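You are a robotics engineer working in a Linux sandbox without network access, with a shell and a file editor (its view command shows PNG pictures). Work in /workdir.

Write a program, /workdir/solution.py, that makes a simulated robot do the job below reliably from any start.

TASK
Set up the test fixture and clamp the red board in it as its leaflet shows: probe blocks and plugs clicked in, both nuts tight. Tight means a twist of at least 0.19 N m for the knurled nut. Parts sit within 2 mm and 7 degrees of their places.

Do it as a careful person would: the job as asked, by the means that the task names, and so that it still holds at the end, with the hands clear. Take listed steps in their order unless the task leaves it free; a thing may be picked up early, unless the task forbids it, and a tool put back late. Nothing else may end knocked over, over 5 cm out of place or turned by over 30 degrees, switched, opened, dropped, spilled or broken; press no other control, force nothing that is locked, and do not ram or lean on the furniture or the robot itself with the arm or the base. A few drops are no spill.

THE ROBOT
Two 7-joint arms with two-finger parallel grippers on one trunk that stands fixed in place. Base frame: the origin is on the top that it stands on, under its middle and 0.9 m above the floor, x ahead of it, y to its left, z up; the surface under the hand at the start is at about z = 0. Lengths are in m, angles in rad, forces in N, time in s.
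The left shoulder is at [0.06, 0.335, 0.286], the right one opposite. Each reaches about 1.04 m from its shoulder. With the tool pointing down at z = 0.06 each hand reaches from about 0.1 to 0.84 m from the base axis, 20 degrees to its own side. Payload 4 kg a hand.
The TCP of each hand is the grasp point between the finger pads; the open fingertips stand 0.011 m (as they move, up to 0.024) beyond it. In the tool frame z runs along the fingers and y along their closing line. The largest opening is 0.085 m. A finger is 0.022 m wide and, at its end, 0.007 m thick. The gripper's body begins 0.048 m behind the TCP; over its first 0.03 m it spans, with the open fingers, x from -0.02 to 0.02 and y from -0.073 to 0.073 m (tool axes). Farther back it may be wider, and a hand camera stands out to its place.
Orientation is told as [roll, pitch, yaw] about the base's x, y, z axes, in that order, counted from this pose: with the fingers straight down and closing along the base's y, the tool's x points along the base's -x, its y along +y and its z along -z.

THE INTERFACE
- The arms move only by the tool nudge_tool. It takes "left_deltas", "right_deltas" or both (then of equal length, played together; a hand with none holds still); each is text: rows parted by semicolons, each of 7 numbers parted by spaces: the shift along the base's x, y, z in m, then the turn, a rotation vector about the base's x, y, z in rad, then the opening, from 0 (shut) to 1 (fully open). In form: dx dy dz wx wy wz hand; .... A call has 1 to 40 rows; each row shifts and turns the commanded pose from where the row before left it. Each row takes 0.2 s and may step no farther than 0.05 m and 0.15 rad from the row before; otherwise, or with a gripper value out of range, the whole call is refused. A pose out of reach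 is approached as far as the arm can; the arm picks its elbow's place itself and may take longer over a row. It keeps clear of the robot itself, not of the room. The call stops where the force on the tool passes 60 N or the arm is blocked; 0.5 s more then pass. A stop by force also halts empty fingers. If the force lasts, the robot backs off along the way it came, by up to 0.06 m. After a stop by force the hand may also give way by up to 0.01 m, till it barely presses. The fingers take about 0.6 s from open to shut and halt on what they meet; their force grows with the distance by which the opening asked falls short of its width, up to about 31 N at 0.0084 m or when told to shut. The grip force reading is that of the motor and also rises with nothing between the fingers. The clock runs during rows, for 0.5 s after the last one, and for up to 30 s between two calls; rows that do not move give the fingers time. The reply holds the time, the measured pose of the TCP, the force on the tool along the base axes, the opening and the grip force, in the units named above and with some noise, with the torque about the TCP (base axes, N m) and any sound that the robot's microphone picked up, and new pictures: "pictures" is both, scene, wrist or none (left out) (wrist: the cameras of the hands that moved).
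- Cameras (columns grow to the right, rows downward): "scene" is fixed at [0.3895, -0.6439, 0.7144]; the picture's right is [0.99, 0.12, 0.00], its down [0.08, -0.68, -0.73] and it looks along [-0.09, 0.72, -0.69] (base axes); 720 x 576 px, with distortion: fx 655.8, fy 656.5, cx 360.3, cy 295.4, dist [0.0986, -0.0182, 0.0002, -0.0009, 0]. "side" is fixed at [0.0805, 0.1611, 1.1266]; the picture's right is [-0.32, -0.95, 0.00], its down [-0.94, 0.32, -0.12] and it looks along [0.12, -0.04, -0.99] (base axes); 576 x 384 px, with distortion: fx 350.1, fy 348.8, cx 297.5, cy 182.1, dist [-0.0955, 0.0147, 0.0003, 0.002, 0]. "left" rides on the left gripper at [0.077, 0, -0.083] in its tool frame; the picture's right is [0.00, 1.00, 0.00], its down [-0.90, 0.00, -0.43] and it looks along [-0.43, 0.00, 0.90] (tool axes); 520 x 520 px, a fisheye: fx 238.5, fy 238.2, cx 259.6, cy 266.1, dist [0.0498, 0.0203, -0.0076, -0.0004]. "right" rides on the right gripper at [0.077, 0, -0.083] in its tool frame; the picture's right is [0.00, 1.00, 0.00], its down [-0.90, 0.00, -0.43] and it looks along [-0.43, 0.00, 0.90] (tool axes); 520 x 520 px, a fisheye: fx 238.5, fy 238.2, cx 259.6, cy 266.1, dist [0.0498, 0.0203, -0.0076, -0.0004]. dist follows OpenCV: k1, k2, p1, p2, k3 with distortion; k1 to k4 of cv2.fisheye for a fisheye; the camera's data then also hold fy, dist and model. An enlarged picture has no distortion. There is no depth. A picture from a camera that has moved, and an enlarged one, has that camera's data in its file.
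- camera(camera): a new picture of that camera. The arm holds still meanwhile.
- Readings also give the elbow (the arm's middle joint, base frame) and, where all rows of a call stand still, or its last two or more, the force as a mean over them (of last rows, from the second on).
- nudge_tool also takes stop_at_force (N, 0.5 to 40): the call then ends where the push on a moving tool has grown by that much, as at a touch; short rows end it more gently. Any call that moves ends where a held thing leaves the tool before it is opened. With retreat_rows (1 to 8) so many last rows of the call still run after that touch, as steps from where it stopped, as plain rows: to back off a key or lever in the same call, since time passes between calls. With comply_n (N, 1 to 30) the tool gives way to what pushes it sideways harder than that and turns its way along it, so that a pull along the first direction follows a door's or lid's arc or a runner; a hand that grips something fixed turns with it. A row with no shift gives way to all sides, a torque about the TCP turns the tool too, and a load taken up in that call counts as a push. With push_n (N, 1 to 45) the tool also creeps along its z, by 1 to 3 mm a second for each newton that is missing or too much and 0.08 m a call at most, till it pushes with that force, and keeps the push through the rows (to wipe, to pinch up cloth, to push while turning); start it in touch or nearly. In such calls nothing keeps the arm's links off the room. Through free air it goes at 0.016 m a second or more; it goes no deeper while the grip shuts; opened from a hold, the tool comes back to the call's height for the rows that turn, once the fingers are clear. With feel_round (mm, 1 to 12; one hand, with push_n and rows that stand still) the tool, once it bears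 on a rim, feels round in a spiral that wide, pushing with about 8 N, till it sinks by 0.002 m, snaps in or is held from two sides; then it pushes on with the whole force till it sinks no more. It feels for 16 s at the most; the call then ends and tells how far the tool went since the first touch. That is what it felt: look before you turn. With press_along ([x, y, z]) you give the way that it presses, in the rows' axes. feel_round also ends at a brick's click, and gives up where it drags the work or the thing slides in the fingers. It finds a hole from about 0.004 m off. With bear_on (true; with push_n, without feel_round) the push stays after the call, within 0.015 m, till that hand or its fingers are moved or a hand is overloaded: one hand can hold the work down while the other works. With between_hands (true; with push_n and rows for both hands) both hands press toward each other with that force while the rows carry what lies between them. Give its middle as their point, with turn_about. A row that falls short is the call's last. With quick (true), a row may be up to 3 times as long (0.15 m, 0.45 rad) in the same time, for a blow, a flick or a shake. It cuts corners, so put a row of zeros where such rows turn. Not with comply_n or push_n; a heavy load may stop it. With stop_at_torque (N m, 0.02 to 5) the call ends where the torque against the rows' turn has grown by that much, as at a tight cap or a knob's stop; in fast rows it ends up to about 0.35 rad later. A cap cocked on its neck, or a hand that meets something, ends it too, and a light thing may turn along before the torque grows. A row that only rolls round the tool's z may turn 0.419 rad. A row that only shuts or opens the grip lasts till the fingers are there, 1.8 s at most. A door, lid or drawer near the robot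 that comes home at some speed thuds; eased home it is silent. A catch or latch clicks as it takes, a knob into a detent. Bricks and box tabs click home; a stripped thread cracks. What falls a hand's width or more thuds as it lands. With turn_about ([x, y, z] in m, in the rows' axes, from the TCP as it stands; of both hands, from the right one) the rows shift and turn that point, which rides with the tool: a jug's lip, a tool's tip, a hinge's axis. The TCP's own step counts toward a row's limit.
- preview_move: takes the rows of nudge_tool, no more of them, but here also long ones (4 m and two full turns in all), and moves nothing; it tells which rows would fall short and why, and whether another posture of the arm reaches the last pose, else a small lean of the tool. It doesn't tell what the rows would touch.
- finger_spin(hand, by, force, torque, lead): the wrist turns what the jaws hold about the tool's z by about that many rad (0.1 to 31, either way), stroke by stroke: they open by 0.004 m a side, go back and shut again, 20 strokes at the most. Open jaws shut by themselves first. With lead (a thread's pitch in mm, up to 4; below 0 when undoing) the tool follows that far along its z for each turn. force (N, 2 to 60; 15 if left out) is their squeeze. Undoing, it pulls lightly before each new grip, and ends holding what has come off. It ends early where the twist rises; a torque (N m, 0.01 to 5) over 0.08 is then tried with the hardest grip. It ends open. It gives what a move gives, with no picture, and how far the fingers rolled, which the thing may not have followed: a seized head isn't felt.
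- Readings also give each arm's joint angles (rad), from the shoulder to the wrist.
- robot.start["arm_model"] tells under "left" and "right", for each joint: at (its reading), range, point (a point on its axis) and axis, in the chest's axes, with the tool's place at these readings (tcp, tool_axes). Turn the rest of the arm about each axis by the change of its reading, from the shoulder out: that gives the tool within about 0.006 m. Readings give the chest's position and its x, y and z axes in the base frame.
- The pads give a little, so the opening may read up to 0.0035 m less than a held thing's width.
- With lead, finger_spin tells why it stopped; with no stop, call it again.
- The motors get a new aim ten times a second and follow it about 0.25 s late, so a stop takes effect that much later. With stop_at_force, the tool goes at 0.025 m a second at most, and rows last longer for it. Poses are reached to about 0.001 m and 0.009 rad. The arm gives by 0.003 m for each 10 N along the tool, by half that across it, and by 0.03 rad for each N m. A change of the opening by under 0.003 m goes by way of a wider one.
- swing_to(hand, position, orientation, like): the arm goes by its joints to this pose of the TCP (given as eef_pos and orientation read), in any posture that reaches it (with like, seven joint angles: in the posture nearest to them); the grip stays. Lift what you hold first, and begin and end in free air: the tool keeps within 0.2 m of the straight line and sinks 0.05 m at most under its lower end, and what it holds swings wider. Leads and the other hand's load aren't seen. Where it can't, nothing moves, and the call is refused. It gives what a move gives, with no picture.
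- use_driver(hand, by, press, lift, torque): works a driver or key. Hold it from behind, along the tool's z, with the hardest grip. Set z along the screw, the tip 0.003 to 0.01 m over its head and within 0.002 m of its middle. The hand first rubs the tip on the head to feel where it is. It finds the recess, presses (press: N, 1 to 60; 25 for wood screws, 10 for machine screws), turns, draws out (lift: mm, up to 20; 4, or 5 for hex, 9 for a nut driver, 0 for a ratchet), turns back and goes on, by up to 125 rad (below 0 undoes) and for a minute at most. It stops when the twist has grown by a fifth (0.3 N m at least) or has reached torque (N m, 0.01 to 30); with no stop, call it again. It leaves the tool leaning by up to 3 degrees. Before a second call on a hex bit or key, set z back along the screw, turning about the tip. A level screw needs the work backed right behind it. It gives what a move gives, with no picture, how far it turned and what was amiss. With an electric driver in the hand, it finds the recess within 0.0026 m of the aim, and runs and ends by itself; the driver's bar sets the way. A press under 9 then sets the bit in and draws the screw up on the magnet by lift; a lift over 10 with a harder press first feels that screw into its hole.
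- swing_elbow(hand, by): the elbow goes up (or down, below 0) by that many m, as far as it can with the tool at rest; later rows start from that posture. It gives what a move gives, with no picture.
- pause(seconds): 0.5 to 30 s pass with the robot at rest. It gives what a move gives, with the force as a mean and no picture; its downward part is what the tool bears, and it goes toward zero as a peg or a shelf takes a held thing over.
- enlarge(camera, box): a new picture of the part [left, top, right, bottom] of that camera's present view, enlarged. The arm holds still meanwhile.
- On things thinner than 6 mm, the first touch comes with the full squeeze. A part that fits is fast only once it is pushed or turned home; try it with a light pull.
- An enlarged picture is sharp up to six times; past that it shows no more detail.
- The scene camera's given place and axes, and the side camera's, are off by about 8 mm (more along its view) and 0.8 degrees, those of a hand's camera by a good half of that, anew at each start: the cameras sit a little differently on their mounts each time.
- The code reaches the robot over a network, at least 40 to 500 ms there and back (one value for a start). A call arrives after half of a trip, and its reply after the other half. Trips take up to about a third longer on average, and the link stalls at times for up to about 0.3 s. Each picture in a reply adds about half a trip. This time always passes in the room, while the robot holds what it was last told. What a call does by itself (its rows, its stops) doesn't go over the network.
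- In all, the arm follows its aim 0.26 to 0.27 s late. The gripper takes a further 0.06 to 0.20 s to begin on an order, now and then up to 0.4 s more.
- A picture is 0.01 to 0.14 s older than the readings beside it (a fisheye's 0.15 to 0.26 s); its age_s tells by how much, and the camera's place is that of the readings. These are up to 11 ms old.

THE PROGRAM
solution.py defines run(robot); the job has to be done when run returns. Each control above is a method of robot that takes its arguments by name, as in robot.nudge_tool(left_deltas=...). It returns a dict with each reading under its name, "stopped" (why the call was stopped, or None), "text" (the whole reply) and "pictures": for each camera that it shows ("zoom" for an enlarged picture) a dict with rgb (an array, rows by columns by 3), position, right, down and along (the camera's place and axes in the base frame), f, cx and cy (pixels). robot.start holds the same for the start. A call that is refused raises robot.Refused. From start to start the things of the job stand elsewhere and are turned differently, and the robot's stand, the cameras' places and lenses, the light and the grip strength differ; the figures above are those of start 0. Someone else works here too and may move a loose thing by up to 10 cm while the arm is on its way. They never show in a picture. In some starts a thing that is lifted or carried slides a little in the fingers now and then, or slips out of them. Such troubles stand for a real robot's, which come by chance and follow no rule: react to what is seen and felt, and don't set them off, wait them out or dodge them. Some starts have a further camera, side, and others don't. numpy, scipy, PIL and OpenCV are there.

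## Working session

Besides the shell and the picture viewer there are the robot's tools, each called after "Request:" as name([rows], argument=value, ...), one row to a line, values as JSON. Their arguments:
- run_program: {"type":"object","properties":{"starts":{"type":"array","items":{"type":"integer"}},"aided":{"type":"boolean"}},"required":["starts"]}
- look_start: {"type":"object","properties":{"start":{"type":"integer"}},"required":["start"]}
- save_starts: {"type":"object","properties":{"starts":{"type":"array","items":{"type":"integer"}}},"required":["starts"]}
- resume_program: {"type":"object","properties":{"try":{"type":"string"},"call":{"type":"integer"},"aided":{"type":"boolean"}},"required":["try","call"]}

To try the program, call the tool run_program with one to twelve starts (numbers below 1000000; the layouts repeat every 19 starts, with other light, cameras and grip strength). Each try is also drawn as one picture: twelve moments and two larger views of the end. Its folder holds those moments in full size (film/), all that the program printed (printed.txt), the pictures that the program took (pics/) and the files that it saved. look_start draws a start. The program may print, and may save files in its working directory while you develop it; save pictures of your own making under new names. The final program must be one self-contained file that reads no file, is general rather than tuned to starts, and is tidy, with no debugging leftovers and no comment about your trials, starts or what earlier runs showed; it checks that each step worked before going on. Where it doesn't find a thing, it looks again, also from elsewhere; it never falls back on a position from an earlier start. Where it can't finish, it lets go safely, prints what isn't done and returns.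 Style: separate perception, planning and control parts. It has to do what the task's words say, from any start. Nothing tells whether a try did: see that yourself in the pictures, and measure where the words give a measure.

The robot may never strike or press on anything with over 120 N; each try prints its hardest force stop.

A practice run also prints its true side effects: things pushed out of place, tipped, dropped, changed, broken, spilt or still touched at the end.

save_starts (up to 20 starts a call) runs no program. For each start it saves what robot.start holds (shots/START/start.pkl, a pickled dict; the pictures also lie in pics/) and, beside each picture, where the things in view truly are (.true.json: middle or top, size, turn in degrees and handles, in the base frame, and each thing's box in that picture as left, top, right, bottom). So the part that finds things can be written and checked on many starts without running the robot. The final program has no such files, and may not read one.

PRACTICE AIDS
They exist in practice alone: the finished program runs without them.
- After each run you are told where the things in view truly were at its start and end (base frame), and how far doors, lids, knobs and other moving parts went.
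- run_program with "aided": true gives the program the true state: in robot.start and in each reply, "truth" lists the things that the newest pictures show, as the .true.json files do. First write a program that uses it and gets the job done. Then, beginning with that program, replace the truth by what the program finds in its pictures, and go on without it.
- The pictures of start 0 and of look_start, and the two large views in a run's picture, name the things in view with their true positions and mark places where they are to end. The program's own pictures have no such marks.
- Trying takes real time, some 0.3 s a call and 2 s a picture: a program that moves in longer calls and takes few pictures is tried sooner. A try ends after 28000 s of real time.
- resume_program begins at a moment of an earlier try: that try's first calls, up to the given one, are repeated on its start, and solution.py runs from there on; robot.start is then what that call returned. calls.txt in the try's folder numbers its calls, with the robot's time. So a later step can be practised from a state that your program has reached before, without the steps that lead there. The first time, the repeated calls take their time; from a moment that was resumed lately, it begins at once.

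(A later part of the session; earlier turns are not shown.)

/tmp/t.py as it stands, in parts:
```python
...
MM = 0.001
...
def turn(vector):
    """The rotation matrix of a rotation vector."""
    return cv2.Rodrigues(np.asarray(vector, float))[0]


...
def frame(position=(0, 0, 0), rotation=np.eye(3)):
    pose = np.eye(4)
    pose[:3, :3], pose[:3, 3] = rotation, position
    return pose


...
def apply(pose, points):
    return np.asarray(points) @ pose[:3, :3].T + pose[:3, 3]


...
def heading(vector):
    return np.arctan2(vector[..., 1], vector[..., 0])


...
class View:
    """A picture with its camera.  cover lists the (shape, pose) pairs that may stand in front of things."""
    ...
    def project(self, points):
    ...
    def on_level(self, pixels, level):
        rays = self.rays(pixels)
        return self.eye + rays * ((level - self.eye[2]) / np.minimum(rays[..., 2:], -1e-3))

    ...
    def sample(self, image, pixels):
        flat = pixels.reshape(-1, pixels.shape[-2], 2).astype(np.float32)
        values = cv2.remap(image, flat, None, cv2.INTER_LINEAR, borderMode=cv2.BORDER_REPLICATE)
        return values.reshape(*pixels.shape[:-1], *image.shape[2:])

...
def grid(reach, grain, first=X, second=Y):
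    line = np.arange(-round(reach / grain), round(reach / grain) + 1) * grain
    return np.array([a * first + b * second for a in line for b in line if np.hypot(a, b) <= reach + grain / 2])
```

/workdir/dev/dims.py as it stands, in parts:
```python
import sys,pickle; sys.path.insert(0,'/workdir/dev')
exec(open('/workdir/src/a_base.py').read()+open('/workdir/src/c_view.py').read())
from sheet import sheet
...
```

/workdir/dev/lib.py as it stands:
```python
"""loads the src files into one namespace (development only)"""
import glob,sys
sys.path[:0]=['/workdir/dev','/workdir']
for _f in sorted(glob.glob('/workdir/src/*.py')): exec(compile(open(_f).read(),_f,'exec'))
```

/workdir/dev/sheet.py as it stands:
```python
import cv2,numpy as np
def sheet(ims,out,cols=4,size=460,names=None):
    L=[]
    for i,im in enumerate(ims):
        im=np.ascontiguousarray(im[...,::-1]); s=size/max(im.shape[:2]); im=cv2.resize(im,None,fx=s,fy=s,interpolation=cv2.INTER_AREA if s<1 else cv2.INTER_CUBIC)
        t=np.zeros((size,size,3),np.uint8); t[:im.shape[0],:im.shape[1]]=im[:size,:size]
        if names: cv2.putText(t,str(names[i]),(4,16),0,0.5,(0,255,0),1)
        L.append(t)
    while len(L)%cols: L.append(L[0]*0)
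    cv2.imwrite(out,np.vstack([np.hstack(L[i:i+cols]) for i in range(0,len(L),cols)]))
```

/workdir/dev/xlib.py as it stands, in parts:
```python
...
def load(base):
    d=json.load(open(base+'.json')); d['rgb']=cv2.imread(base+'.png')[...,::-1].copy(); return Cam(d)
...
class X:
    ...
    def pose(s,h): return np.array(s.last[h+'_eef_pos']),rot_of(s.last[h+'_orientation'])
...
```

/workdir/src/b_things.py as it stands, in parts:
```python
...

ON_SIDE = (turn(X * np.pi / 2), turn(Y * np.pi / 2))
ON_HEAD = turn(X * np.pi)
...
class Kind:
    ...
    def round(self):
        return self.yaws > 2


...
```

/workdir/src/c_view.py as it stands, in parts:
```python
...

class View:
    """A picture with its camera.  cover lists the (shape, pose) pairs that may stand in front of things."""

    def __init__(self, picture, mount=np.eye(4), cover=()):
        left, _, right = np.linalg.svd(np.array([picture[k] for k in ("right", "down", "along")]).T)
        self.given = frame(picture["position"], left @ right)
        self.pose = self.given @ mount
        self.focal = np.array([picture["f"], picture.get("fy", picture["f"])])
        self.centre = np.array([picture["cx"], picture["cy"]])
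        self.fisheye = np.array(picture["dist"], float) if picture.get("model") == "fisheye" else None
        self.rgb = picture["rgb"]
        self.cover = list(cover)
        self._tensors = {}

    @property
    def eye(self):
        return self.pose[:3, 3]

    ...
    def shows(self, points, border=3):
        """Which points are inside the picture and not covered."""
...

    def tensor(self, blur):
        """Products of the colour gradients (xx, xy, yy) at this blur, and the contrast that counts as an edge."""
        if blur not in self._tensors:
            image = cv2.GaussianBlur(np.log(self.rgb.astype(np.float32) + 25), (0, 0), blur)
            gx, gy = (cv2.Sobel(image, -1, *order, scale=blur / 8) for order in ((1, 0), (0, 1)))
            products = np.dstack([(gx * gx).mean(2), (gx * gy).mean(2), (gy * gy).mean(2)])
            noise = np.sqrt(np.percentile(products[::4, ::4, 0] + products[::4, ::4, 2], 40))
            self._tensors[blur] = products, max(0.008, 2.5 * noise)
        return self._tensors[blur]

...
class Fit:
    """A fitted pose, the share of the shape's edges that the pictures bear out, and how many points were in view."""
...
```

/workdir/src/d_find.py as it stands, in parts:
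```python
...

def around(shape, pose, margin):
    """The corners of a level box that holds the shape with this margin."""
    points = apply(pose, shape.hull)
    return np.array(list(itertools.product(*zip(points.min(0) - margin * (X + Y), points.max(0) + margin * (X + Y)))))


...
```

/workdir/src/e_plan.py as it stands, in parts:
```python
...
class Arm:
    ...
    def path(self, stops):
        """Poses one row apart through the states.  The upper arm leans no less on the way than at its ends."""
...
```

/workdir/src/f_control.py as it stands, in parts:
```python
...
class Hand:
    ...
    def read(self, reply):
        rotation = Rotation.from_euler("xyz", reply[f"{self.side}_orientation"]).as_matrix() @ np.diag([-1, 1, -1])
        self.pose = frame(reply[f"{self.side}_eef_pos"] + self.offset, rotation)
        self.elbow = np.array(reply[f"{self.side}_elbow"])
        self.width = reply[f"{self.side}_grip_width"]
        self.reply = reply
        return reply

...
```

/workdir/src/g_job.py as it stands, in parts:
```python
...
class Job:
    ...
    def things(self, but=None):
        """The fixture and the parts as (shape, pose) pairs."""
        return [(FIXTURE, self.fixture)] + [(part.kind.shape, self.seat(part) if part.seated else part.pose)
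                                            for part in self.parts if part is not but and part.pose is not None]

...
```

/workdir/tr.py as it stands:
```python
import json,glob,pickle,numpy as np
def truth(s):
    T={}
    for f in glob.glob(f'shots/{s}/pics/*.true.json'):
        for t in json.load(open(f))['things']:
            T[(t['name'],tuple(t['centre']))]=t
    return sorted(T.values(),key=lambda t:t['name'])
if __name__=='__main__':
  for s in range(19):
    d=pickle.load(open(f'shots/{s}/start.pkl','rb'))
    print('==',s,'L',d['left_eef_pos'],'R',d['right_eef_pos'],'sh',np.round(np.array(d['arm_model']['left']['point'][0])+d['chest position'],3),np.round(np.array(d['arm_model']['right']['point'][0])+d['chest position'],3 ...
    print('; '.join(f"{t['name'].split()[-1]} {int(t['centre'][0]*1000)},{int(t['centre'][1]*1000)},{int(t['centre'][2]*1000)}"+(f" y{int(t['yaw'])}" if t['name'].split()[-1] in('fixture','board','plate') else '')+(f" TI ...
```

View /workdir/pics/env.jpg

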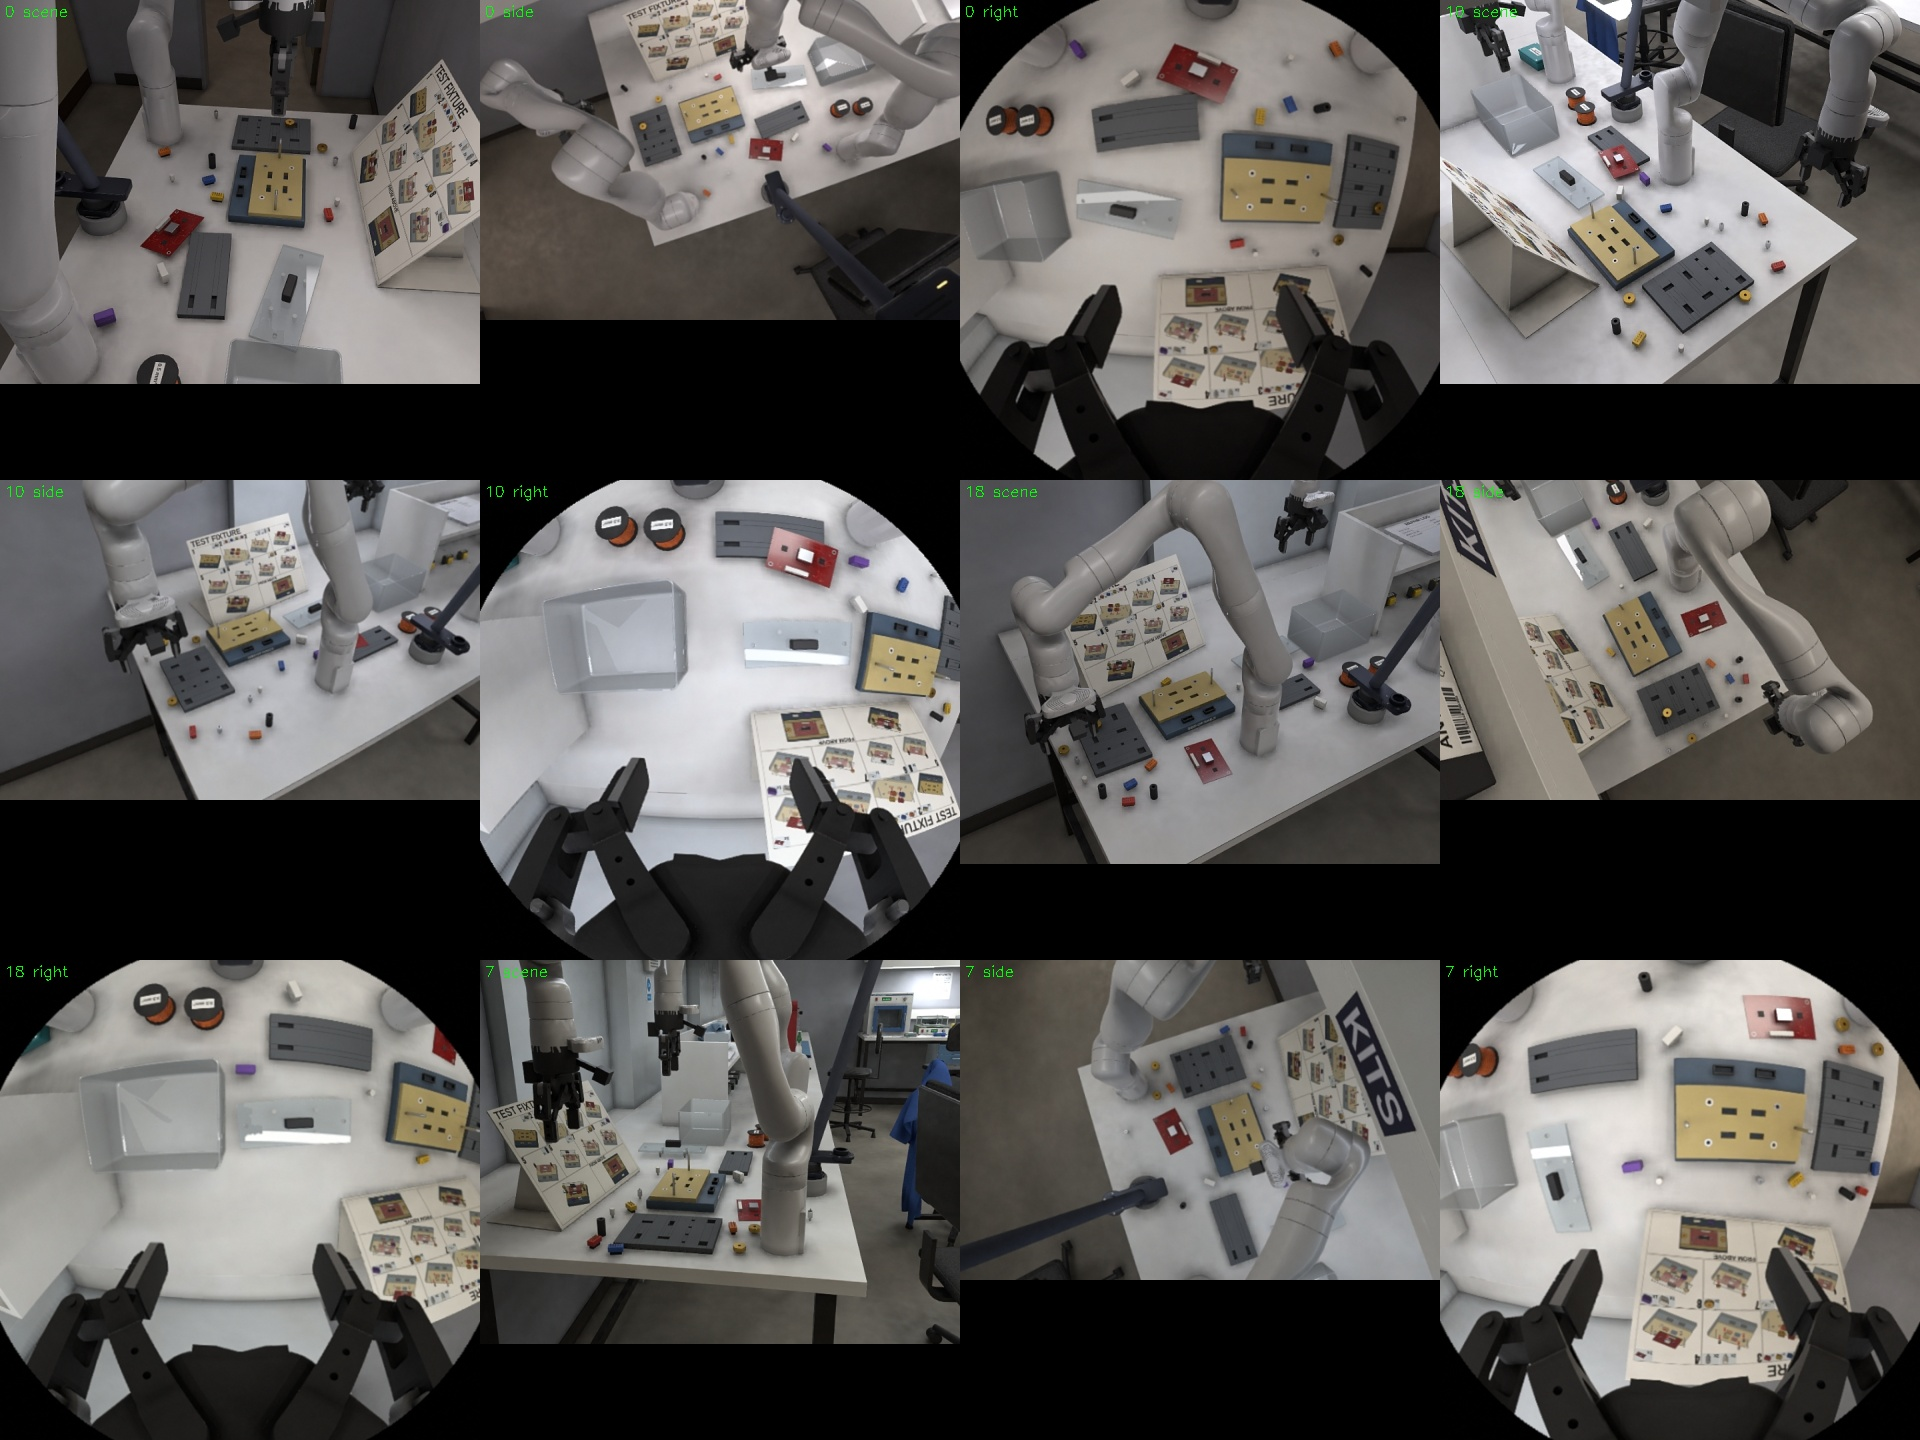

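```bash
cd /workdir; python3 - <<'E'
import sys; sys.path.insert(0,'dev')
from lib import *
from sheet import sheet
import pickle
np.set_printoptions(precision=3,suppress=True)
ims=[];names=[]
for s in range(19):
    d=pickle.load(open(f'shots/{s}/start.pkl','rb'))
    for k in ('scene','side'):
        if k in d['pictures']:
            p=d['pictures'][k]
            if s in (7,18) and k=='side':
                v=View(p); sc=576/480
                px={7:[(1280-960,1110-960),(1400-960,1279-960),(1277-960,975-960),(1380-960,1160-960),(1350-960,1000-960),(1410-960,1125-960)],18:[(1440-1440,550-480),(1565-1440,799-480),(1470-1440,575-480),(1497-1440,555-480)]}[s]
                print(s,p['position'],p['rgb'].shape)
                for q in px:
                    print(q,[v.on_level(np.array(q)*sc,h)[:2] for h in (0.5,0.7,0.9)])
            if p['along'][0]>0.3 and p['along'][2]>-0.75: ims.append(p['rgb']); names.append(f'{s} {k}')
print(names)
sheet(ims[:8],'pics/env.jpg',4,400,names)
E
```

```text
7 [0.204 0.013 1.136] (384, 576, 3)
(320, 150) [array([0.357, 0.069]), array([0.309, 0.052]), array([0.261, 0.034])]
(440, 319) [array([ 0.446, -0.259]), array([ 0.37 , -0.174]), array([ 0.294, -0.088])]
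(317, 15) [array([0.441, 0.313]), array([0.367, 0.219]), array([0.292, 0.125])]
(420, 200) [array([ 0.491, -0.068]), array([ 0.401, -0.043]), array([ 0.311, -0.017])]
(390, 40) [array([0.552, 0.222]), array([0.443, 0.157]), array([0.333, 0.091])]
(450, 165) [array([ 0.564, -0.029]), array([ 0.451, -0.015]), array([ 0.338, -0.002])]
18 [0.23  0.679 1.066] (384, 576, 3)
(0, 70) [array([0.489, 0.236]), array([0.397, 0.393]), array([0.306, 0.549])]
(125, 319) [array([0.464, 0.717]), array([0.381, 0.704]), array([0.298, 0.69 ])]
(30, 95) [array([0.459, 0.306]), array([0.378, 0.438]), array([0.297, 0.57 ])]
(57, 75) [array([0.403, 0.293]), array([0.342, 0.43 ]), array([0.281, 0.566])]
['3 scene', '5 scene', '6 side', '10 side', '11 scene', '13 scene', '18 scene']
```

View /workdir/pics/env.jpg

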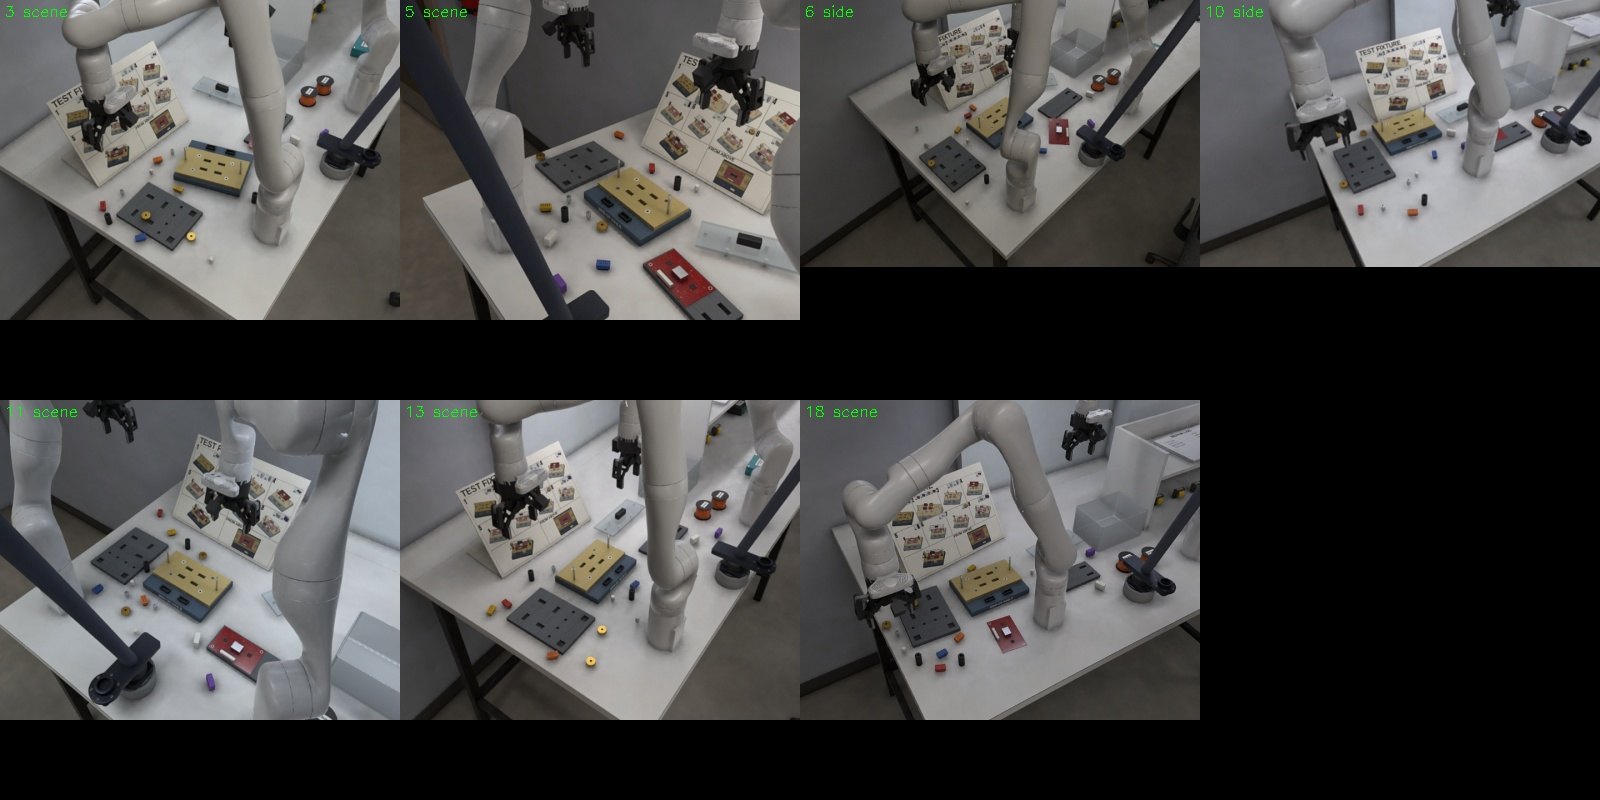

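```bash
cd /workdir; python3 - <<'E'
import sys; sys.path.insert(0,'dev')
from lib import *
from sheet import sheet
import pickle
np.set_printoptions(precision=2,suppress=True)
for s in range(19):
    d=pickle.load(open(f'shots/{s}/start.pkl','rb'))
    print(s,[(k,np.round(d['pictures'][k]['position'],2).tolist(),np.round(d['pictures'][k]['along'],1).tolist()) for k in ('scene','side') if k in d['pictures']])
ims=[pickle.load(open(f'shots/{s}/start.pkl','rb'))['pictures'][k]['rgb'] for s,k in((7,'side'),(18,'side'),(7,'scene'))]
sheet(ims,'pics/env.jpg',3,576)
E
```

```text
0 [('scene', [0.39, -0.64, 0.71], [-0.1, 0.7, -0.7]), ('side', [0.08, 0.16, 1.13], [0.1, -0.0, -1.0])]
1 [('scene', [0.08, 0.03, 1.08], [0.2, 0.2, -0.9]), ('side', [-0.0, 0.92, 0.76], [0.3, -0.7, -0.7])]
2 [('scene', [0.68, 0.69, 0.96], [-0.2, -0.5, -0.8]), ('side', [0.09, 0.17, 1.18], [0.2, -0.0, -1.0])]
3 [('scene', [-0.19, 0.99, 1.05], [0.4, -0.5, -0.7]), ('side', [0.06, 0.02, 1.04], [0.3, 0.1, -1.0])]
4 [('scene', [0.35, -0.5, 0.89], [-0.0, 0.5, -0.8]), ('side', [-0.12, 0.05, 1.07], [0.3, 0.1, -0.9])]
5 [('scene', [-0.21, -0.37, 0.71], [0.5, 0.6, -0.6]), ('side', [-0.08, 0.27, 1.04], [0.3, -0.0, -0.9])]
6 [('scene', [0.33, 1.02, 1.03], [-0.1, -0.7, -0.8]), ('side', [-0.35, 0.8, 1.03], [0.5, -0.5, -0.7])]
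7 [('scene', [0.06, 1.33, 0.52], [0.1, -0.9, -0.3]), ('side', [0.2, 0.01, 1.14], [0.0, 0.1, -1.0])]
8 [('scene', [0.05, 0.9, 0.66], [0.2, -0.8, -0.6]), ('side', [-0.07, -0.02, 1.09], [0.4, 0.2, -0.9])]
9 [('scene', [0.11, 0.05, 1.08], [0.1, 0.0, -1.0]), ('side', [0.37, -0.55, 0.83], [-0.1, 0.6, -0.8])]
10 [('scene', [0.74, 1.2, 0.98], [-0.4, -0.6, -0.7]), ('side', [-0.46, 0.87, 0.76], [0.7, -0.4, -0.6])]
11 [('scene', [-0.24, -0.36, 0.87], [0.5, 0.4, -0.7]), ('side', [-0.13, -0.09, 1.42], [0.3, 0.1, -0.9])]
12 [('scene', [0.7, 0.76, 0.82], [-0.3, -0.6, -0.8]), ('side', [0.05, 0.06, 1.13], [0.2, 0.0, -1.0])]
13 [('scene', [-0.23, 1.04, 0.98], [0.4, -0.6, -0.7]), ('side', [-0.02, -0.16, 1.36], [0.2, 0.3, -0.9])]
14 [('scene', [0.34, 0.15, 1.12], [-0.1, 0.0, -1.0]), ('side', [-0.2, -0.18, 0.92], [0.5, 0.4, -0.8])]
15 [('scene', [0.25, 0.94, 0.71], [-0.0, -0.8, -0.6]), ('side', [-0.13, 0.15, 1.06], [0.3, -0.0, -0.9])]
16 [('scene', [0.0, 1.29, 0.83], [0.3, -0.8, -0.6]), ('side', [0.05, 0.15, 1.09], [0.3, 0.0, -1.0])]
17 [('scene', [-0.0, 0.87, 0.84], [0.3, -0.6, -0.8]), ('side', [-0.04, -0.01, 1.06], [0.3, 0.3, -0.9])]
18 [('scene', [-0.65, 0.94, 1.04], [0.6, -0.4, -0.7]), ('side', [0.23, 0.68, 1.07], [-0.1, -0.2, -1.0])]
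```

View /workdir/pics/env.jpg

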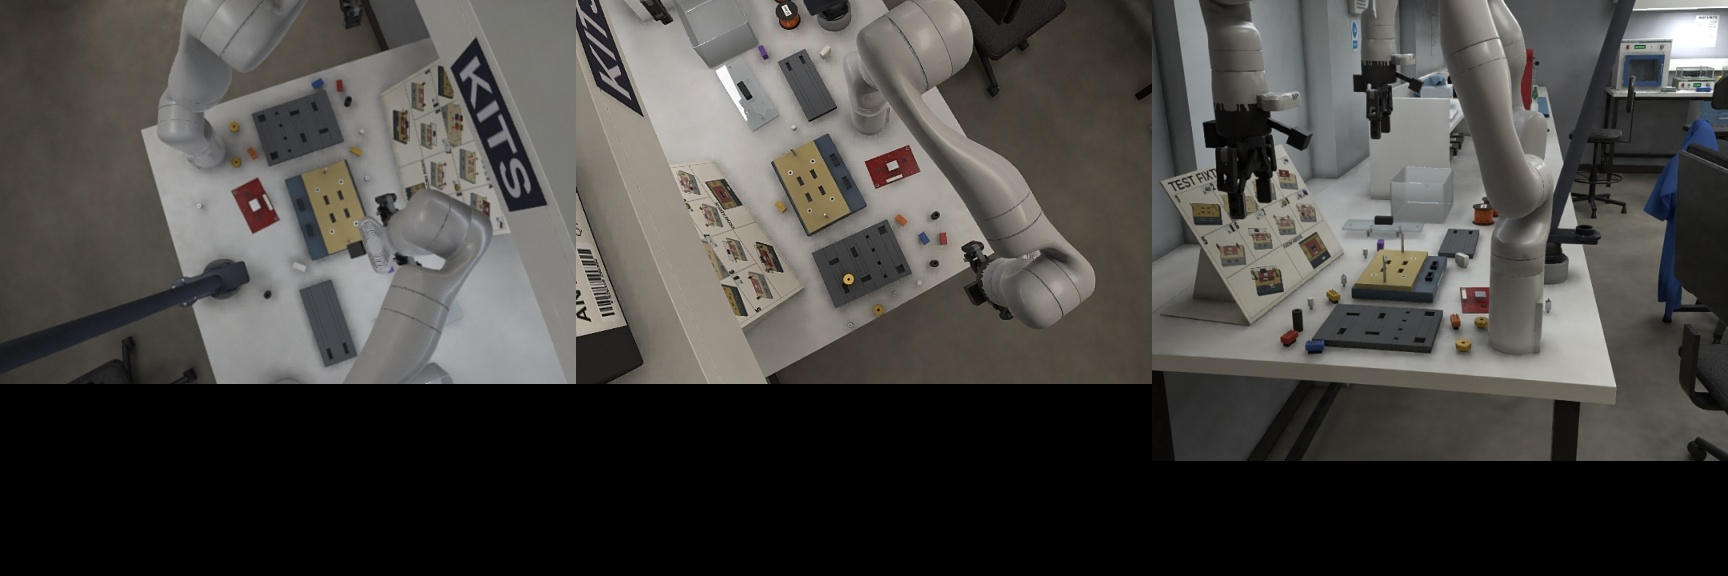

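```bash
cd /workdir; python3 - <<'E'
import sys; sys.path.insert(0,'dev')
from lib import *
import pickle
np.set_printoptions(precision=3,suppress=True)
for s,off,px in((7,(-.05,-.05),[(452,67),(510,210),(477,40),(545,205),(425,20),(540,290)]),(18,(-.1,.3),[(2,60),(64,115),(28,5),(67,112),(45,20),(190,375)])):
    v=View(pickle.load(open(f'shots/{s}/start.pkl','rb'))['pictures']['side'])
    for q in px: print(s,q,[(v.on_level(np.array(q),h)[:2]-off).round(3).tolist() for h in (0.7,0.8,0.9,1.0)])
E
```

```text
7 (452, 67) [[0.469, 0.192], [0.42, 0.163], [0.37, 0.133], [0.321, 0.104]]
7 (510, 210) [[0.468, 0.033], [0.419, 0.04], [0.37, 0.047], [0.321, 0.054]]
7 (477, 40) [[0.505, 0.212], [0.448, 0.178], [0.39, 0.144], [0.333, 0.11]]
7 (545, 205) [[0.503, 0.027], [0.446, 0.035], [0.389, 0.043], [0.332, 0.052]]
7 (425, 20) [[0.461, 0.251], [0.414, 0.208], [0.366, 0.165], [0.319, 0.122]]
7 (540, 290) [[0.465, -0.048], [0.417, -0.023], [0.368, 0.003], [0.32, 0.028]]
18 (2, 60) [[0.487, 0.07], [0.444, 0.154], [0.401, 0.239], [0.358, 0.323]]
18 (64, 115) [[0.455, 0.151], [0.421, 0.214], [0.387, 0.276], [0.352, 0.338]]
18 (28, 5) [[0.443, 0.026], [0.412, 0.122], [0.381, 0.219], [0.35, 0.315]]
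18 (67, 112) [[0.452, 0.15], [0.418, 0.212], [0.385, 0.275], [0.352, 0.338]]
18 (45, 20) [[0.434, 0.049], [0.406, 0.139], [0.377, 0.23], [0.349, 0.32]]
18 (190, 375) [[0.45, 0.414], [0.417, 0.404], [0.384, 0.395], [0.351, 0.386]]
```

```bash
cd /workdir
ls runs/011_start0/pics | tail -4; cat $(ls runs/011_start0/pics/*zoom*.json | tail -1); python3 -c "
import cv2,glob
print({cv2.imread(f).shape for f in glob.glob('runs/011_start0/pics/*zoom*.png')})"; du -sh runs; df -h /workdir | tail -1; cat dev/xlib.py | head -40
```

```text
346_zoom.json
346_zoom.png
351_zoom.json
351_zoom.png
{"position": [0.2095, 0.096, 0.1797], "right": [0.0088, 1.0, 0.0031], "down": [0.8607, -0.0091, 0.509], "along": [0.509, -0.0018, -0.8608], "f": 963.5, "cx": 295.2, "cy": 236.0, "age_s": 0.176}{(520, 520, 3)}
241M	runs
/dev/vda        252G  1.8G   80G   3% /
"""exploration helpers (development only)"""
import numpy as np, cv2, json, pickle
from scipy.spatial.transform import Rotation as Rot
R0=np.diag([-1.,1.,-1.])
def rot_of(rpy): return Rot.from_euler('xyz',rpy).as_matrix()@R0
def rpy_of(R): return Rot.from_matrix(R@R0.T).as_euler('xyz')
def tool(yaw=0,pitch=0,roll=0): return rot_of([roll,pitch,yaw])
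class Cam:
    def __init__(s,d):
        s.p=np.array(d['position'],float); R=np.array([d['right'],d['down'],d['along']],float).T
        U,_,V=np.linalg.svd(R); s.R=U@V
        s.f=d['f']; s.fy=d.get('fy',d['f']); s.c=np.array([d['cx'],d['cy']]); s.model=d.get('model'); s.dist=np.array(d.get('dist',[0]*5),float); s.rgb=d.get('rgb')
        s.K=np.array([[s.f,0,s.c[0]],[0,s.fy,s.c[1]],[0,0,1]])
    def project(s,P):
        Q=(np.asarray(P,float)-s.p)@s.R
        x,y,z=Q[...,0],Q[...,1],Q[...,2]
        if s.model=='fisheye':
            r=np.hypot(x,y)+1e-12; t=np.arctan2(r,z); k=s.dist; td=t*(1+k[0]*t**2+k[1]*t**4+k[2]*t**6+k[3]*t**8)
            u,v=x/r*td,y/r*td
        else:
            u,v=x/z,y/z
            if s.model=='radial':
                k1,k2,p1,p2,k3=s.dist; r2=u*u+v*v; g=1+k1*r2+k2*r2**2+k3*r2**3
                u,v=u*g+2*p1*u*v+p2*(r2+2*u*u),v*g+p1*(r2+2*v*v)+2*p2*u*v
        return np.stack([u*s.f+s.c[0],v*s.fy+s.c[1]],-1)
    def ray(s,uv):
        uv=np.asarray(uv,float).reshape(-1,1,2)
        if s.model=='fisheye': n=cv2.fisheye.undistortPoints(uv,s.K,s.dist).reshape(-1,2)
        elif s.model=='radial': n=cv2.undistortPoints(uv,s.K,s.dist).reshape(-1,2)
        else: n=(uv.reshape(-1,2)-s.c)/[s.f,s.fy]
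        d=np.c_[n,np.ones(len(n))]@s.R.T
        return d/np.linalg.norm(d,axis=1,keepdims=True)
    def on_z(s,uv,z):
        d=s.ray(uv); return s.p+d*((z-s.p[2])/d[:,2])[:,None]
def load(base):
    d=json.load(open(base+'.json')); d['rgb']=cv2.imread(base+'.png')[...,::-1].copy(); return Cam(d)
def tri(cams,uvs):
    A=np.zeros((3,3)); b=np.zeros(3)
    for c,uv in zip(cams,uvs):
        d=c.ray(uv)[0]; M=np.eye(3)-np.outer(d,d); A+=M; b+=M@c.p
```

```bash
cd /workdir; cat > dev/t3.py <<'E'
from lib import *
import pickle
from tr import truth
np.set_printoptions(precision=2,suppress=True,linewidth=200)
def white(rgb):
    p=rgb[::3,::3].reshape(-1,3).astype(np.float32); s=p.sum(1); a,b=np.percentile(s,[75,92]); return np.median(p[(s>=a)&(s<=b)],0)
for s in range(19):
    d=pickle.load(open(f'shots/{s}/start.pkl','rb')); F=[t for t in truth(s) if 'fixture' in t['name']][0]
    P=frame([*F['centre'][:2],0],turn(Z*np.radians(F['yaw'])))
    out=[]
    for k in ('right','scene'):
        v=View(d['pictures'][k]); w=white(v.rgb); out.append(f'{k} w{w.astype(int)}')
        for pts in (grid(.04,.005)+[0,.018,.036], np.r_[grid(.012,.003)+[.08,-.062,.024],grid(.012,.003)+[-.08,-.062,.024]]):
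            c=np.median(v.sample(v.rgb,v.project(apply(P,pts))[None])[0],0)/w
            h=cv2.cvtColor(c.astype(np.float32)[None,None],cv2.COLOR_RGB2HSV)[0,0]; out.append(f'{h[0]:.0f} {h[1]:.2f} {h[2]:.2f}')
    print(s,' | '.join(out))
E
python3 -c "import sys;sys.path.insert(0,'dev');exec(open('dev/t3.py').read())"
```

```text
0 right w[157 150 145] | 45 0.37 0.91 | 211 0.27 0.50 | scene w[154 148 145] | 45 0.39 0.84 | 212 0.34 0.46
1 right w[208 229 243] | 45 0.35 0.88 | 211 0.27 0.51 | scene w[185 184 185] | 46 0.36 0.91 | 211 0.27 0.51
2 right w[173 169 168] | 43 0.39 0.84 | 210 0.26 0.51 | scene w[170 166 166] | 43 0.38 0.85 | 209 0.28 0.48
3 right w[210 204 200] | 44 0.38 0.86 | 212 0.28 0.53 | scene w[169 169 167] | 45 0.37 0.91 | 212 0.29 0.57
4 right w[191 189 184] | 44 0.36 0.92 | 212 0.27 0.52 | scene w[186 184 180] | 46 0.38 0.83 | 212 0.28 0.45
5 right w[218 207 198] | 44 0.38 0.82 | 212 0.28 0.49 | scene w[158 154 148] | 44 0.40 0.89 | 213 0.32 0.50
6 right w[170 171 170] | 44 0.39 0.87 | 210 0.29 0.47 | scene w[143 145 143] | 38 0.16 0.31 | 210 0.27 0.51
7 right w[205 200 195] | 45 0.37 0.89 | 211 0.25 0.51 | scene w[143 144 141] | 44 0.34 1.02 | 213 0.19 0.64
8 right w[155 171 176] | 45 0.37 0.92 | 210 0.29 0.53 | scene w[169 163 152] | 45 0.36 1.01 | 214 0.20 0.63
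9 right w[177 177 176] | 45 0.38 0.89 | 211 0.29 0.52 | scene w[165 160 160] | 45 0.36 0.93 | 214 0.26 0.54
10 right w[207 207 210] | 44 0.38 0.87 | 211 0.30 0.51 | scene w[198 197 200] | 44 0.36 0.89 | 212 0.26 0.56
11 right w[199 193 193] | 46 0.38 0.86 | 211 0.27 0.52 | scene w[166 172 177] | 43 0.40 0.88 | 213 0.29 0.49
12 right w[192 196 204] | 44 0.36 0.91 | 213 0.29 0.52 | scene w[170 160 165] | 45 0.37 0.95 | 207 0.02 0.93
13 right w[228 226 225] | 45 0.37 0.87 | 211 0.27 0.48 | scene w[168 167 165] | 43 0.36 0.97 | 43 0.35 0.83
14 right w[196 180 170] | 45 0.39 0.88 | 212 0.27 0.48 | scene w[143 141 139] | 44 0.38 0.92 | 212 0.26 0.52
15 right w[220 210 199] | 44 0.36 0.93 | 213 0.28 0.54 | scene w[182 177 170] | 45 0.33 0.98 | 211 0.16 0.44
16 right w[184 178 177] | 44 0.39 0.82 | 215 0.26 0.49 | scene w[152 149 144] | 45 0.36 0.94 | 213 0.25 0.69
17 right w[200 195 189] | 45 0.39 0.87 | 213 0.26 0.51 | scene w[182 170 161] | 45 0.38 0.92 | 212 0.22 0.53
18 right w[183 182 176] | 44 0.40 0.82 | 212 0.30 0.48 | scene w[146 145 147] | 45 0.39 0.83 | 212 0.31 0.50
```

```bash
cd /workdir; python3 - <<'E'
import re
p='src/c_view.py'; s=open(p).read()
s=s.replace('''class View:
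    """A picture with its camera.  cover lists the (shape, pose) pairs that may stand in front of things."""

    def __init__(self, picture, mount=np.eye(4), cover=()):
''','''def bench_white(rgb):
    """The colour of the bench, which is the largest bright thing in a wide picture."""
    pixels = rgb[::3, ::3].reshape(-1, 3).astype(np.float32)
    brightness = pixels.sum(1)
    low, high = np.percentile(brightness, [75, 92])
    return np.median(pixels[(brightness >= low) & (brightness <= high)], axis=0)


class View:
    """A picture with its camera.

    mount corrects the camera's given pose, cover lists the (shape, pose) pairs that may stand in front of things, and
    white is the colour in which this camera shows the bench.
    """

    def __init__(self, picture, mount=np.eye(4), cover=(), white=None):
''')
s=s.replace('''        self.cover = list(cover)
''','''        self.cover = list(cover)
        self.white = bench_white(self.rgb) if white is None else white
''')
s=s.replace('''    def tensor(self, blur):''','''    def colours(self, points):
        """Hue, saturation and brightness at the points, with the bench as white."""
        rgb = self.sample(self.rgb, self.project(points)) / self.white
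        return cv2.cvtColor(rgb.reshape(-1, 1, 3).astype(np.float32), cv2.COLOR_RGB2HSV).reshape(rgb.shape)

    def tensor(self, blur):''')
open(p,'w').write(s)

p='src/b_things.py'; s=open(p).read()
s=s.replace('''ON_SIDE = (''','''# Colours as (hue in degrees, its tolerance, least and most saturation, least and most brightness), the bench being white.
COLOURS = {"deck": (44, 10, 0.25, 0.5, 0.55, 1.3), "ledge": (212, 15, 0.17, 0.42, 0.25, 0.8)}

ON_SIDE = (''')
open(p,'w').write(s)

p='src/d_find.py'; s=open(p).read()
s=s.replace('''def around(''','''class Chart:
    """A grid of places on the bench between two corners: its rows follow x and its columns y."""

    def __init__(self, low, high, pitch):
        self.low, self.high, self.pitch = np.array(low[:2]), np.array(high[:2]), pitch
        self.shape = tuple(((self.high - self.low) / pitch).astype(int) + 1)

    def places(self, cells, level=0.0):
        flat = self.low + np.asarray(cells) * self.pitch
        return np.concatenate([flat, np.full_like(flat[..., :1], level)], -1)

    def points(self, level=0.0):
        return self.places(np.moveaxis(np.indices(self.shape), 0, -1), level)


def matches(hsv, colour):
    hue, tolerance, *limits = COLOURS[colour]
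    within = (hsv[..., 1:] >= limits[::2]) & (hsv[..., 1:] <= limits[1::2])
    return within.all(-1) & (np.abs((hsv[..., 0] - hue + 180) % 360 - 180) <= tolerance)


def spot_fixture(views):
    """The fixture's rough pose, from the colours of its deck and its ledge, and how well they match."""
    chart = Chart((0, -0.7), (0.8, 0.95), 5 * MM)
    patch = Chart((-0.14, -0.14), (0.1401, 0.1401), chart.pitch).points()
    best = Fit(np.eye(4))
    for view in views:
        points = chart.points(0.03)
        hsv, shown = view.colours(points), view.shows(points)
        deck, ledge = ((matches(hsv, colour) & shown).astype(np.float32) for colour in ("deck", "ledge"))
        for yaw in np.radians(np.arange(0, 360, 6)):
            x, y, _ = np.moveaxis(patch @ turn(yaw * Z), -1, 0)
            on_deck, on_ledge = (abs(x) < 0.107) & (abs(y - 0.018) < 0.058), (abs(x) < 0.11) & (abs(y + 0.063) < 0.022)
            score = (cv2.filter2D(deck, -1, (on_deck - 0.5 * ~on_deck) / on_deck.sum())
                     + cv2.filter2D(ledge, -1, on_ledge / on_ledge.sum())) / 2
            if score.max() > best.score:
                best = Fit(frame(chart.places(np.unravel_index(score.argmax(), score.shape)), turn(yaw * Z)), score.max())
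    return best


def around(''')
open(p,'w').write(s)
E
cat > dev/t3.py <<'E'
from lib import *
import pickle,time
from tr import truth
for s in range(19):
    d=pickle.load(open(f'shots/{s}/start.pkl','rb')); F=[t for t in truth(s) if 'fixture' in t['name']][0]
    out=[];t=time.time()
    for k,p in d['pictures'].items():
        f=spot_fixture([View(p)]); out.append(f"{k} {f.score:.2f} {np.linalg.norm(f.pose[:2,3]-F['centre'][:2])*1000:.0f} {(np.degrees(heading(f.pose[:3,0]))-F['yaw']+180)%360-180:.0f}")
    print(s,' | '.join(out),round(time.time()-t,1))
E
PYTHONPATH=dev python3 dev/t3.py
```

```text
Traceback (most recent call last):
  File "/workdir/dev/t3.py", line 1, in <module>
    from lib import *
  File "/workdir/dev/lib.py", line 4, in <module>
    for _f in sorted(glob.glob('/workdir/src/*.py')): exec(compile(open(_f).read(),_f,'exec'))
                                                      ~~~~^^^^^^^^^^^^^^^^^^^^^^^^^^^^^^^^^^^^
  File "/workdir/src/a_base.py", line 9, in <module>
    import cv2
ModuleNotFoundError: No module named 'cv2'
```

```bash
cd /workdir; echo $PYTHONPATH; python3 dev/t3.py
```

```text
0 scene 0.86 3 0 | right 0.86 7 0 | left 0.81 6 0 | side 0.88 8 0 10.3
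1 scene 0.88 16 -1 | right 0.79 10 -1 | left 0.82 1 -1 | side 0.84 4 -1 10.5
2 scene 0.82 19 0 | right 0.85 5 0 | left 0.85 5 0 | side 0.90 2 0 10.7
3 scene 0.69 16 3 | right 0.84 9 -3 | left 0.70 18 3 | side 0.85 6 -3 10.4
4 scene 0.86 20 0 | right 0.87 9 0 | left 0.77 7 0 | side 0.88 6 0 11.0
5 scene 0.81 10 0 | right 0.80 2 0 | left 0.82 5 0 | side 0.82 9 0 10.8
6 scene 0.68 18 0 | right 0.86 3 0 | left 0.88 2 0 | side 0.57 10 0 9.9
7 scene 0.74 46 0 | right 0.83 12 0 | left 0.64 20 0 | side 0.88 5 0 10.7
8 scene 0.77 12 0 | right 0.92 10 0 | left 0.83 7 0 | side 0.85 17 0 10.7
9 scene 0.86 13 0 | right 0.86 2 0 | left 0.90 2 0 | side 0.84 5 0 9.5
10 scene 0.80 16 0 | right 0.84 9 0 | left 0.73 19 0 | side 0.81 16 0 9.6
11 scene 0.85 10 0 | right 0.82 6 0 | left 0.80 10 0 | side 0.88 3 0 9.4
12 scene 0.77 23 0 | right 0.85 9 0 | left 0.25 61 -90 | side 0.91 7 0 9.4
13 scene 0.84 35 0 | right 0.87 2 0 | left 0.83 8 0 | side 0.85 9 0 9.6
14 scene 0.91 12 0 | right 0.87 5 0 | left 0.90 5 0 | side 0.84 5 0 9.9
15 scene 0.85 42 0 | right 0.87 3 0 | left 0.42 95 0 | side 0.89 6 0 10.8
16 scene 0.72 15 4 | right 0.80 5 -2 | left 0.57 28 4 | side 0.76 3 -2 11.4
17 scene 0.83 19 0 | right 0.87 3 0 | left 0.87 6 0 | side 0.85 13 0 11.4
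18 scene 0.83 15 0 | right 0.80 2 0 | left 0.85 5 0 | side 0.88 12 0 10.3
```

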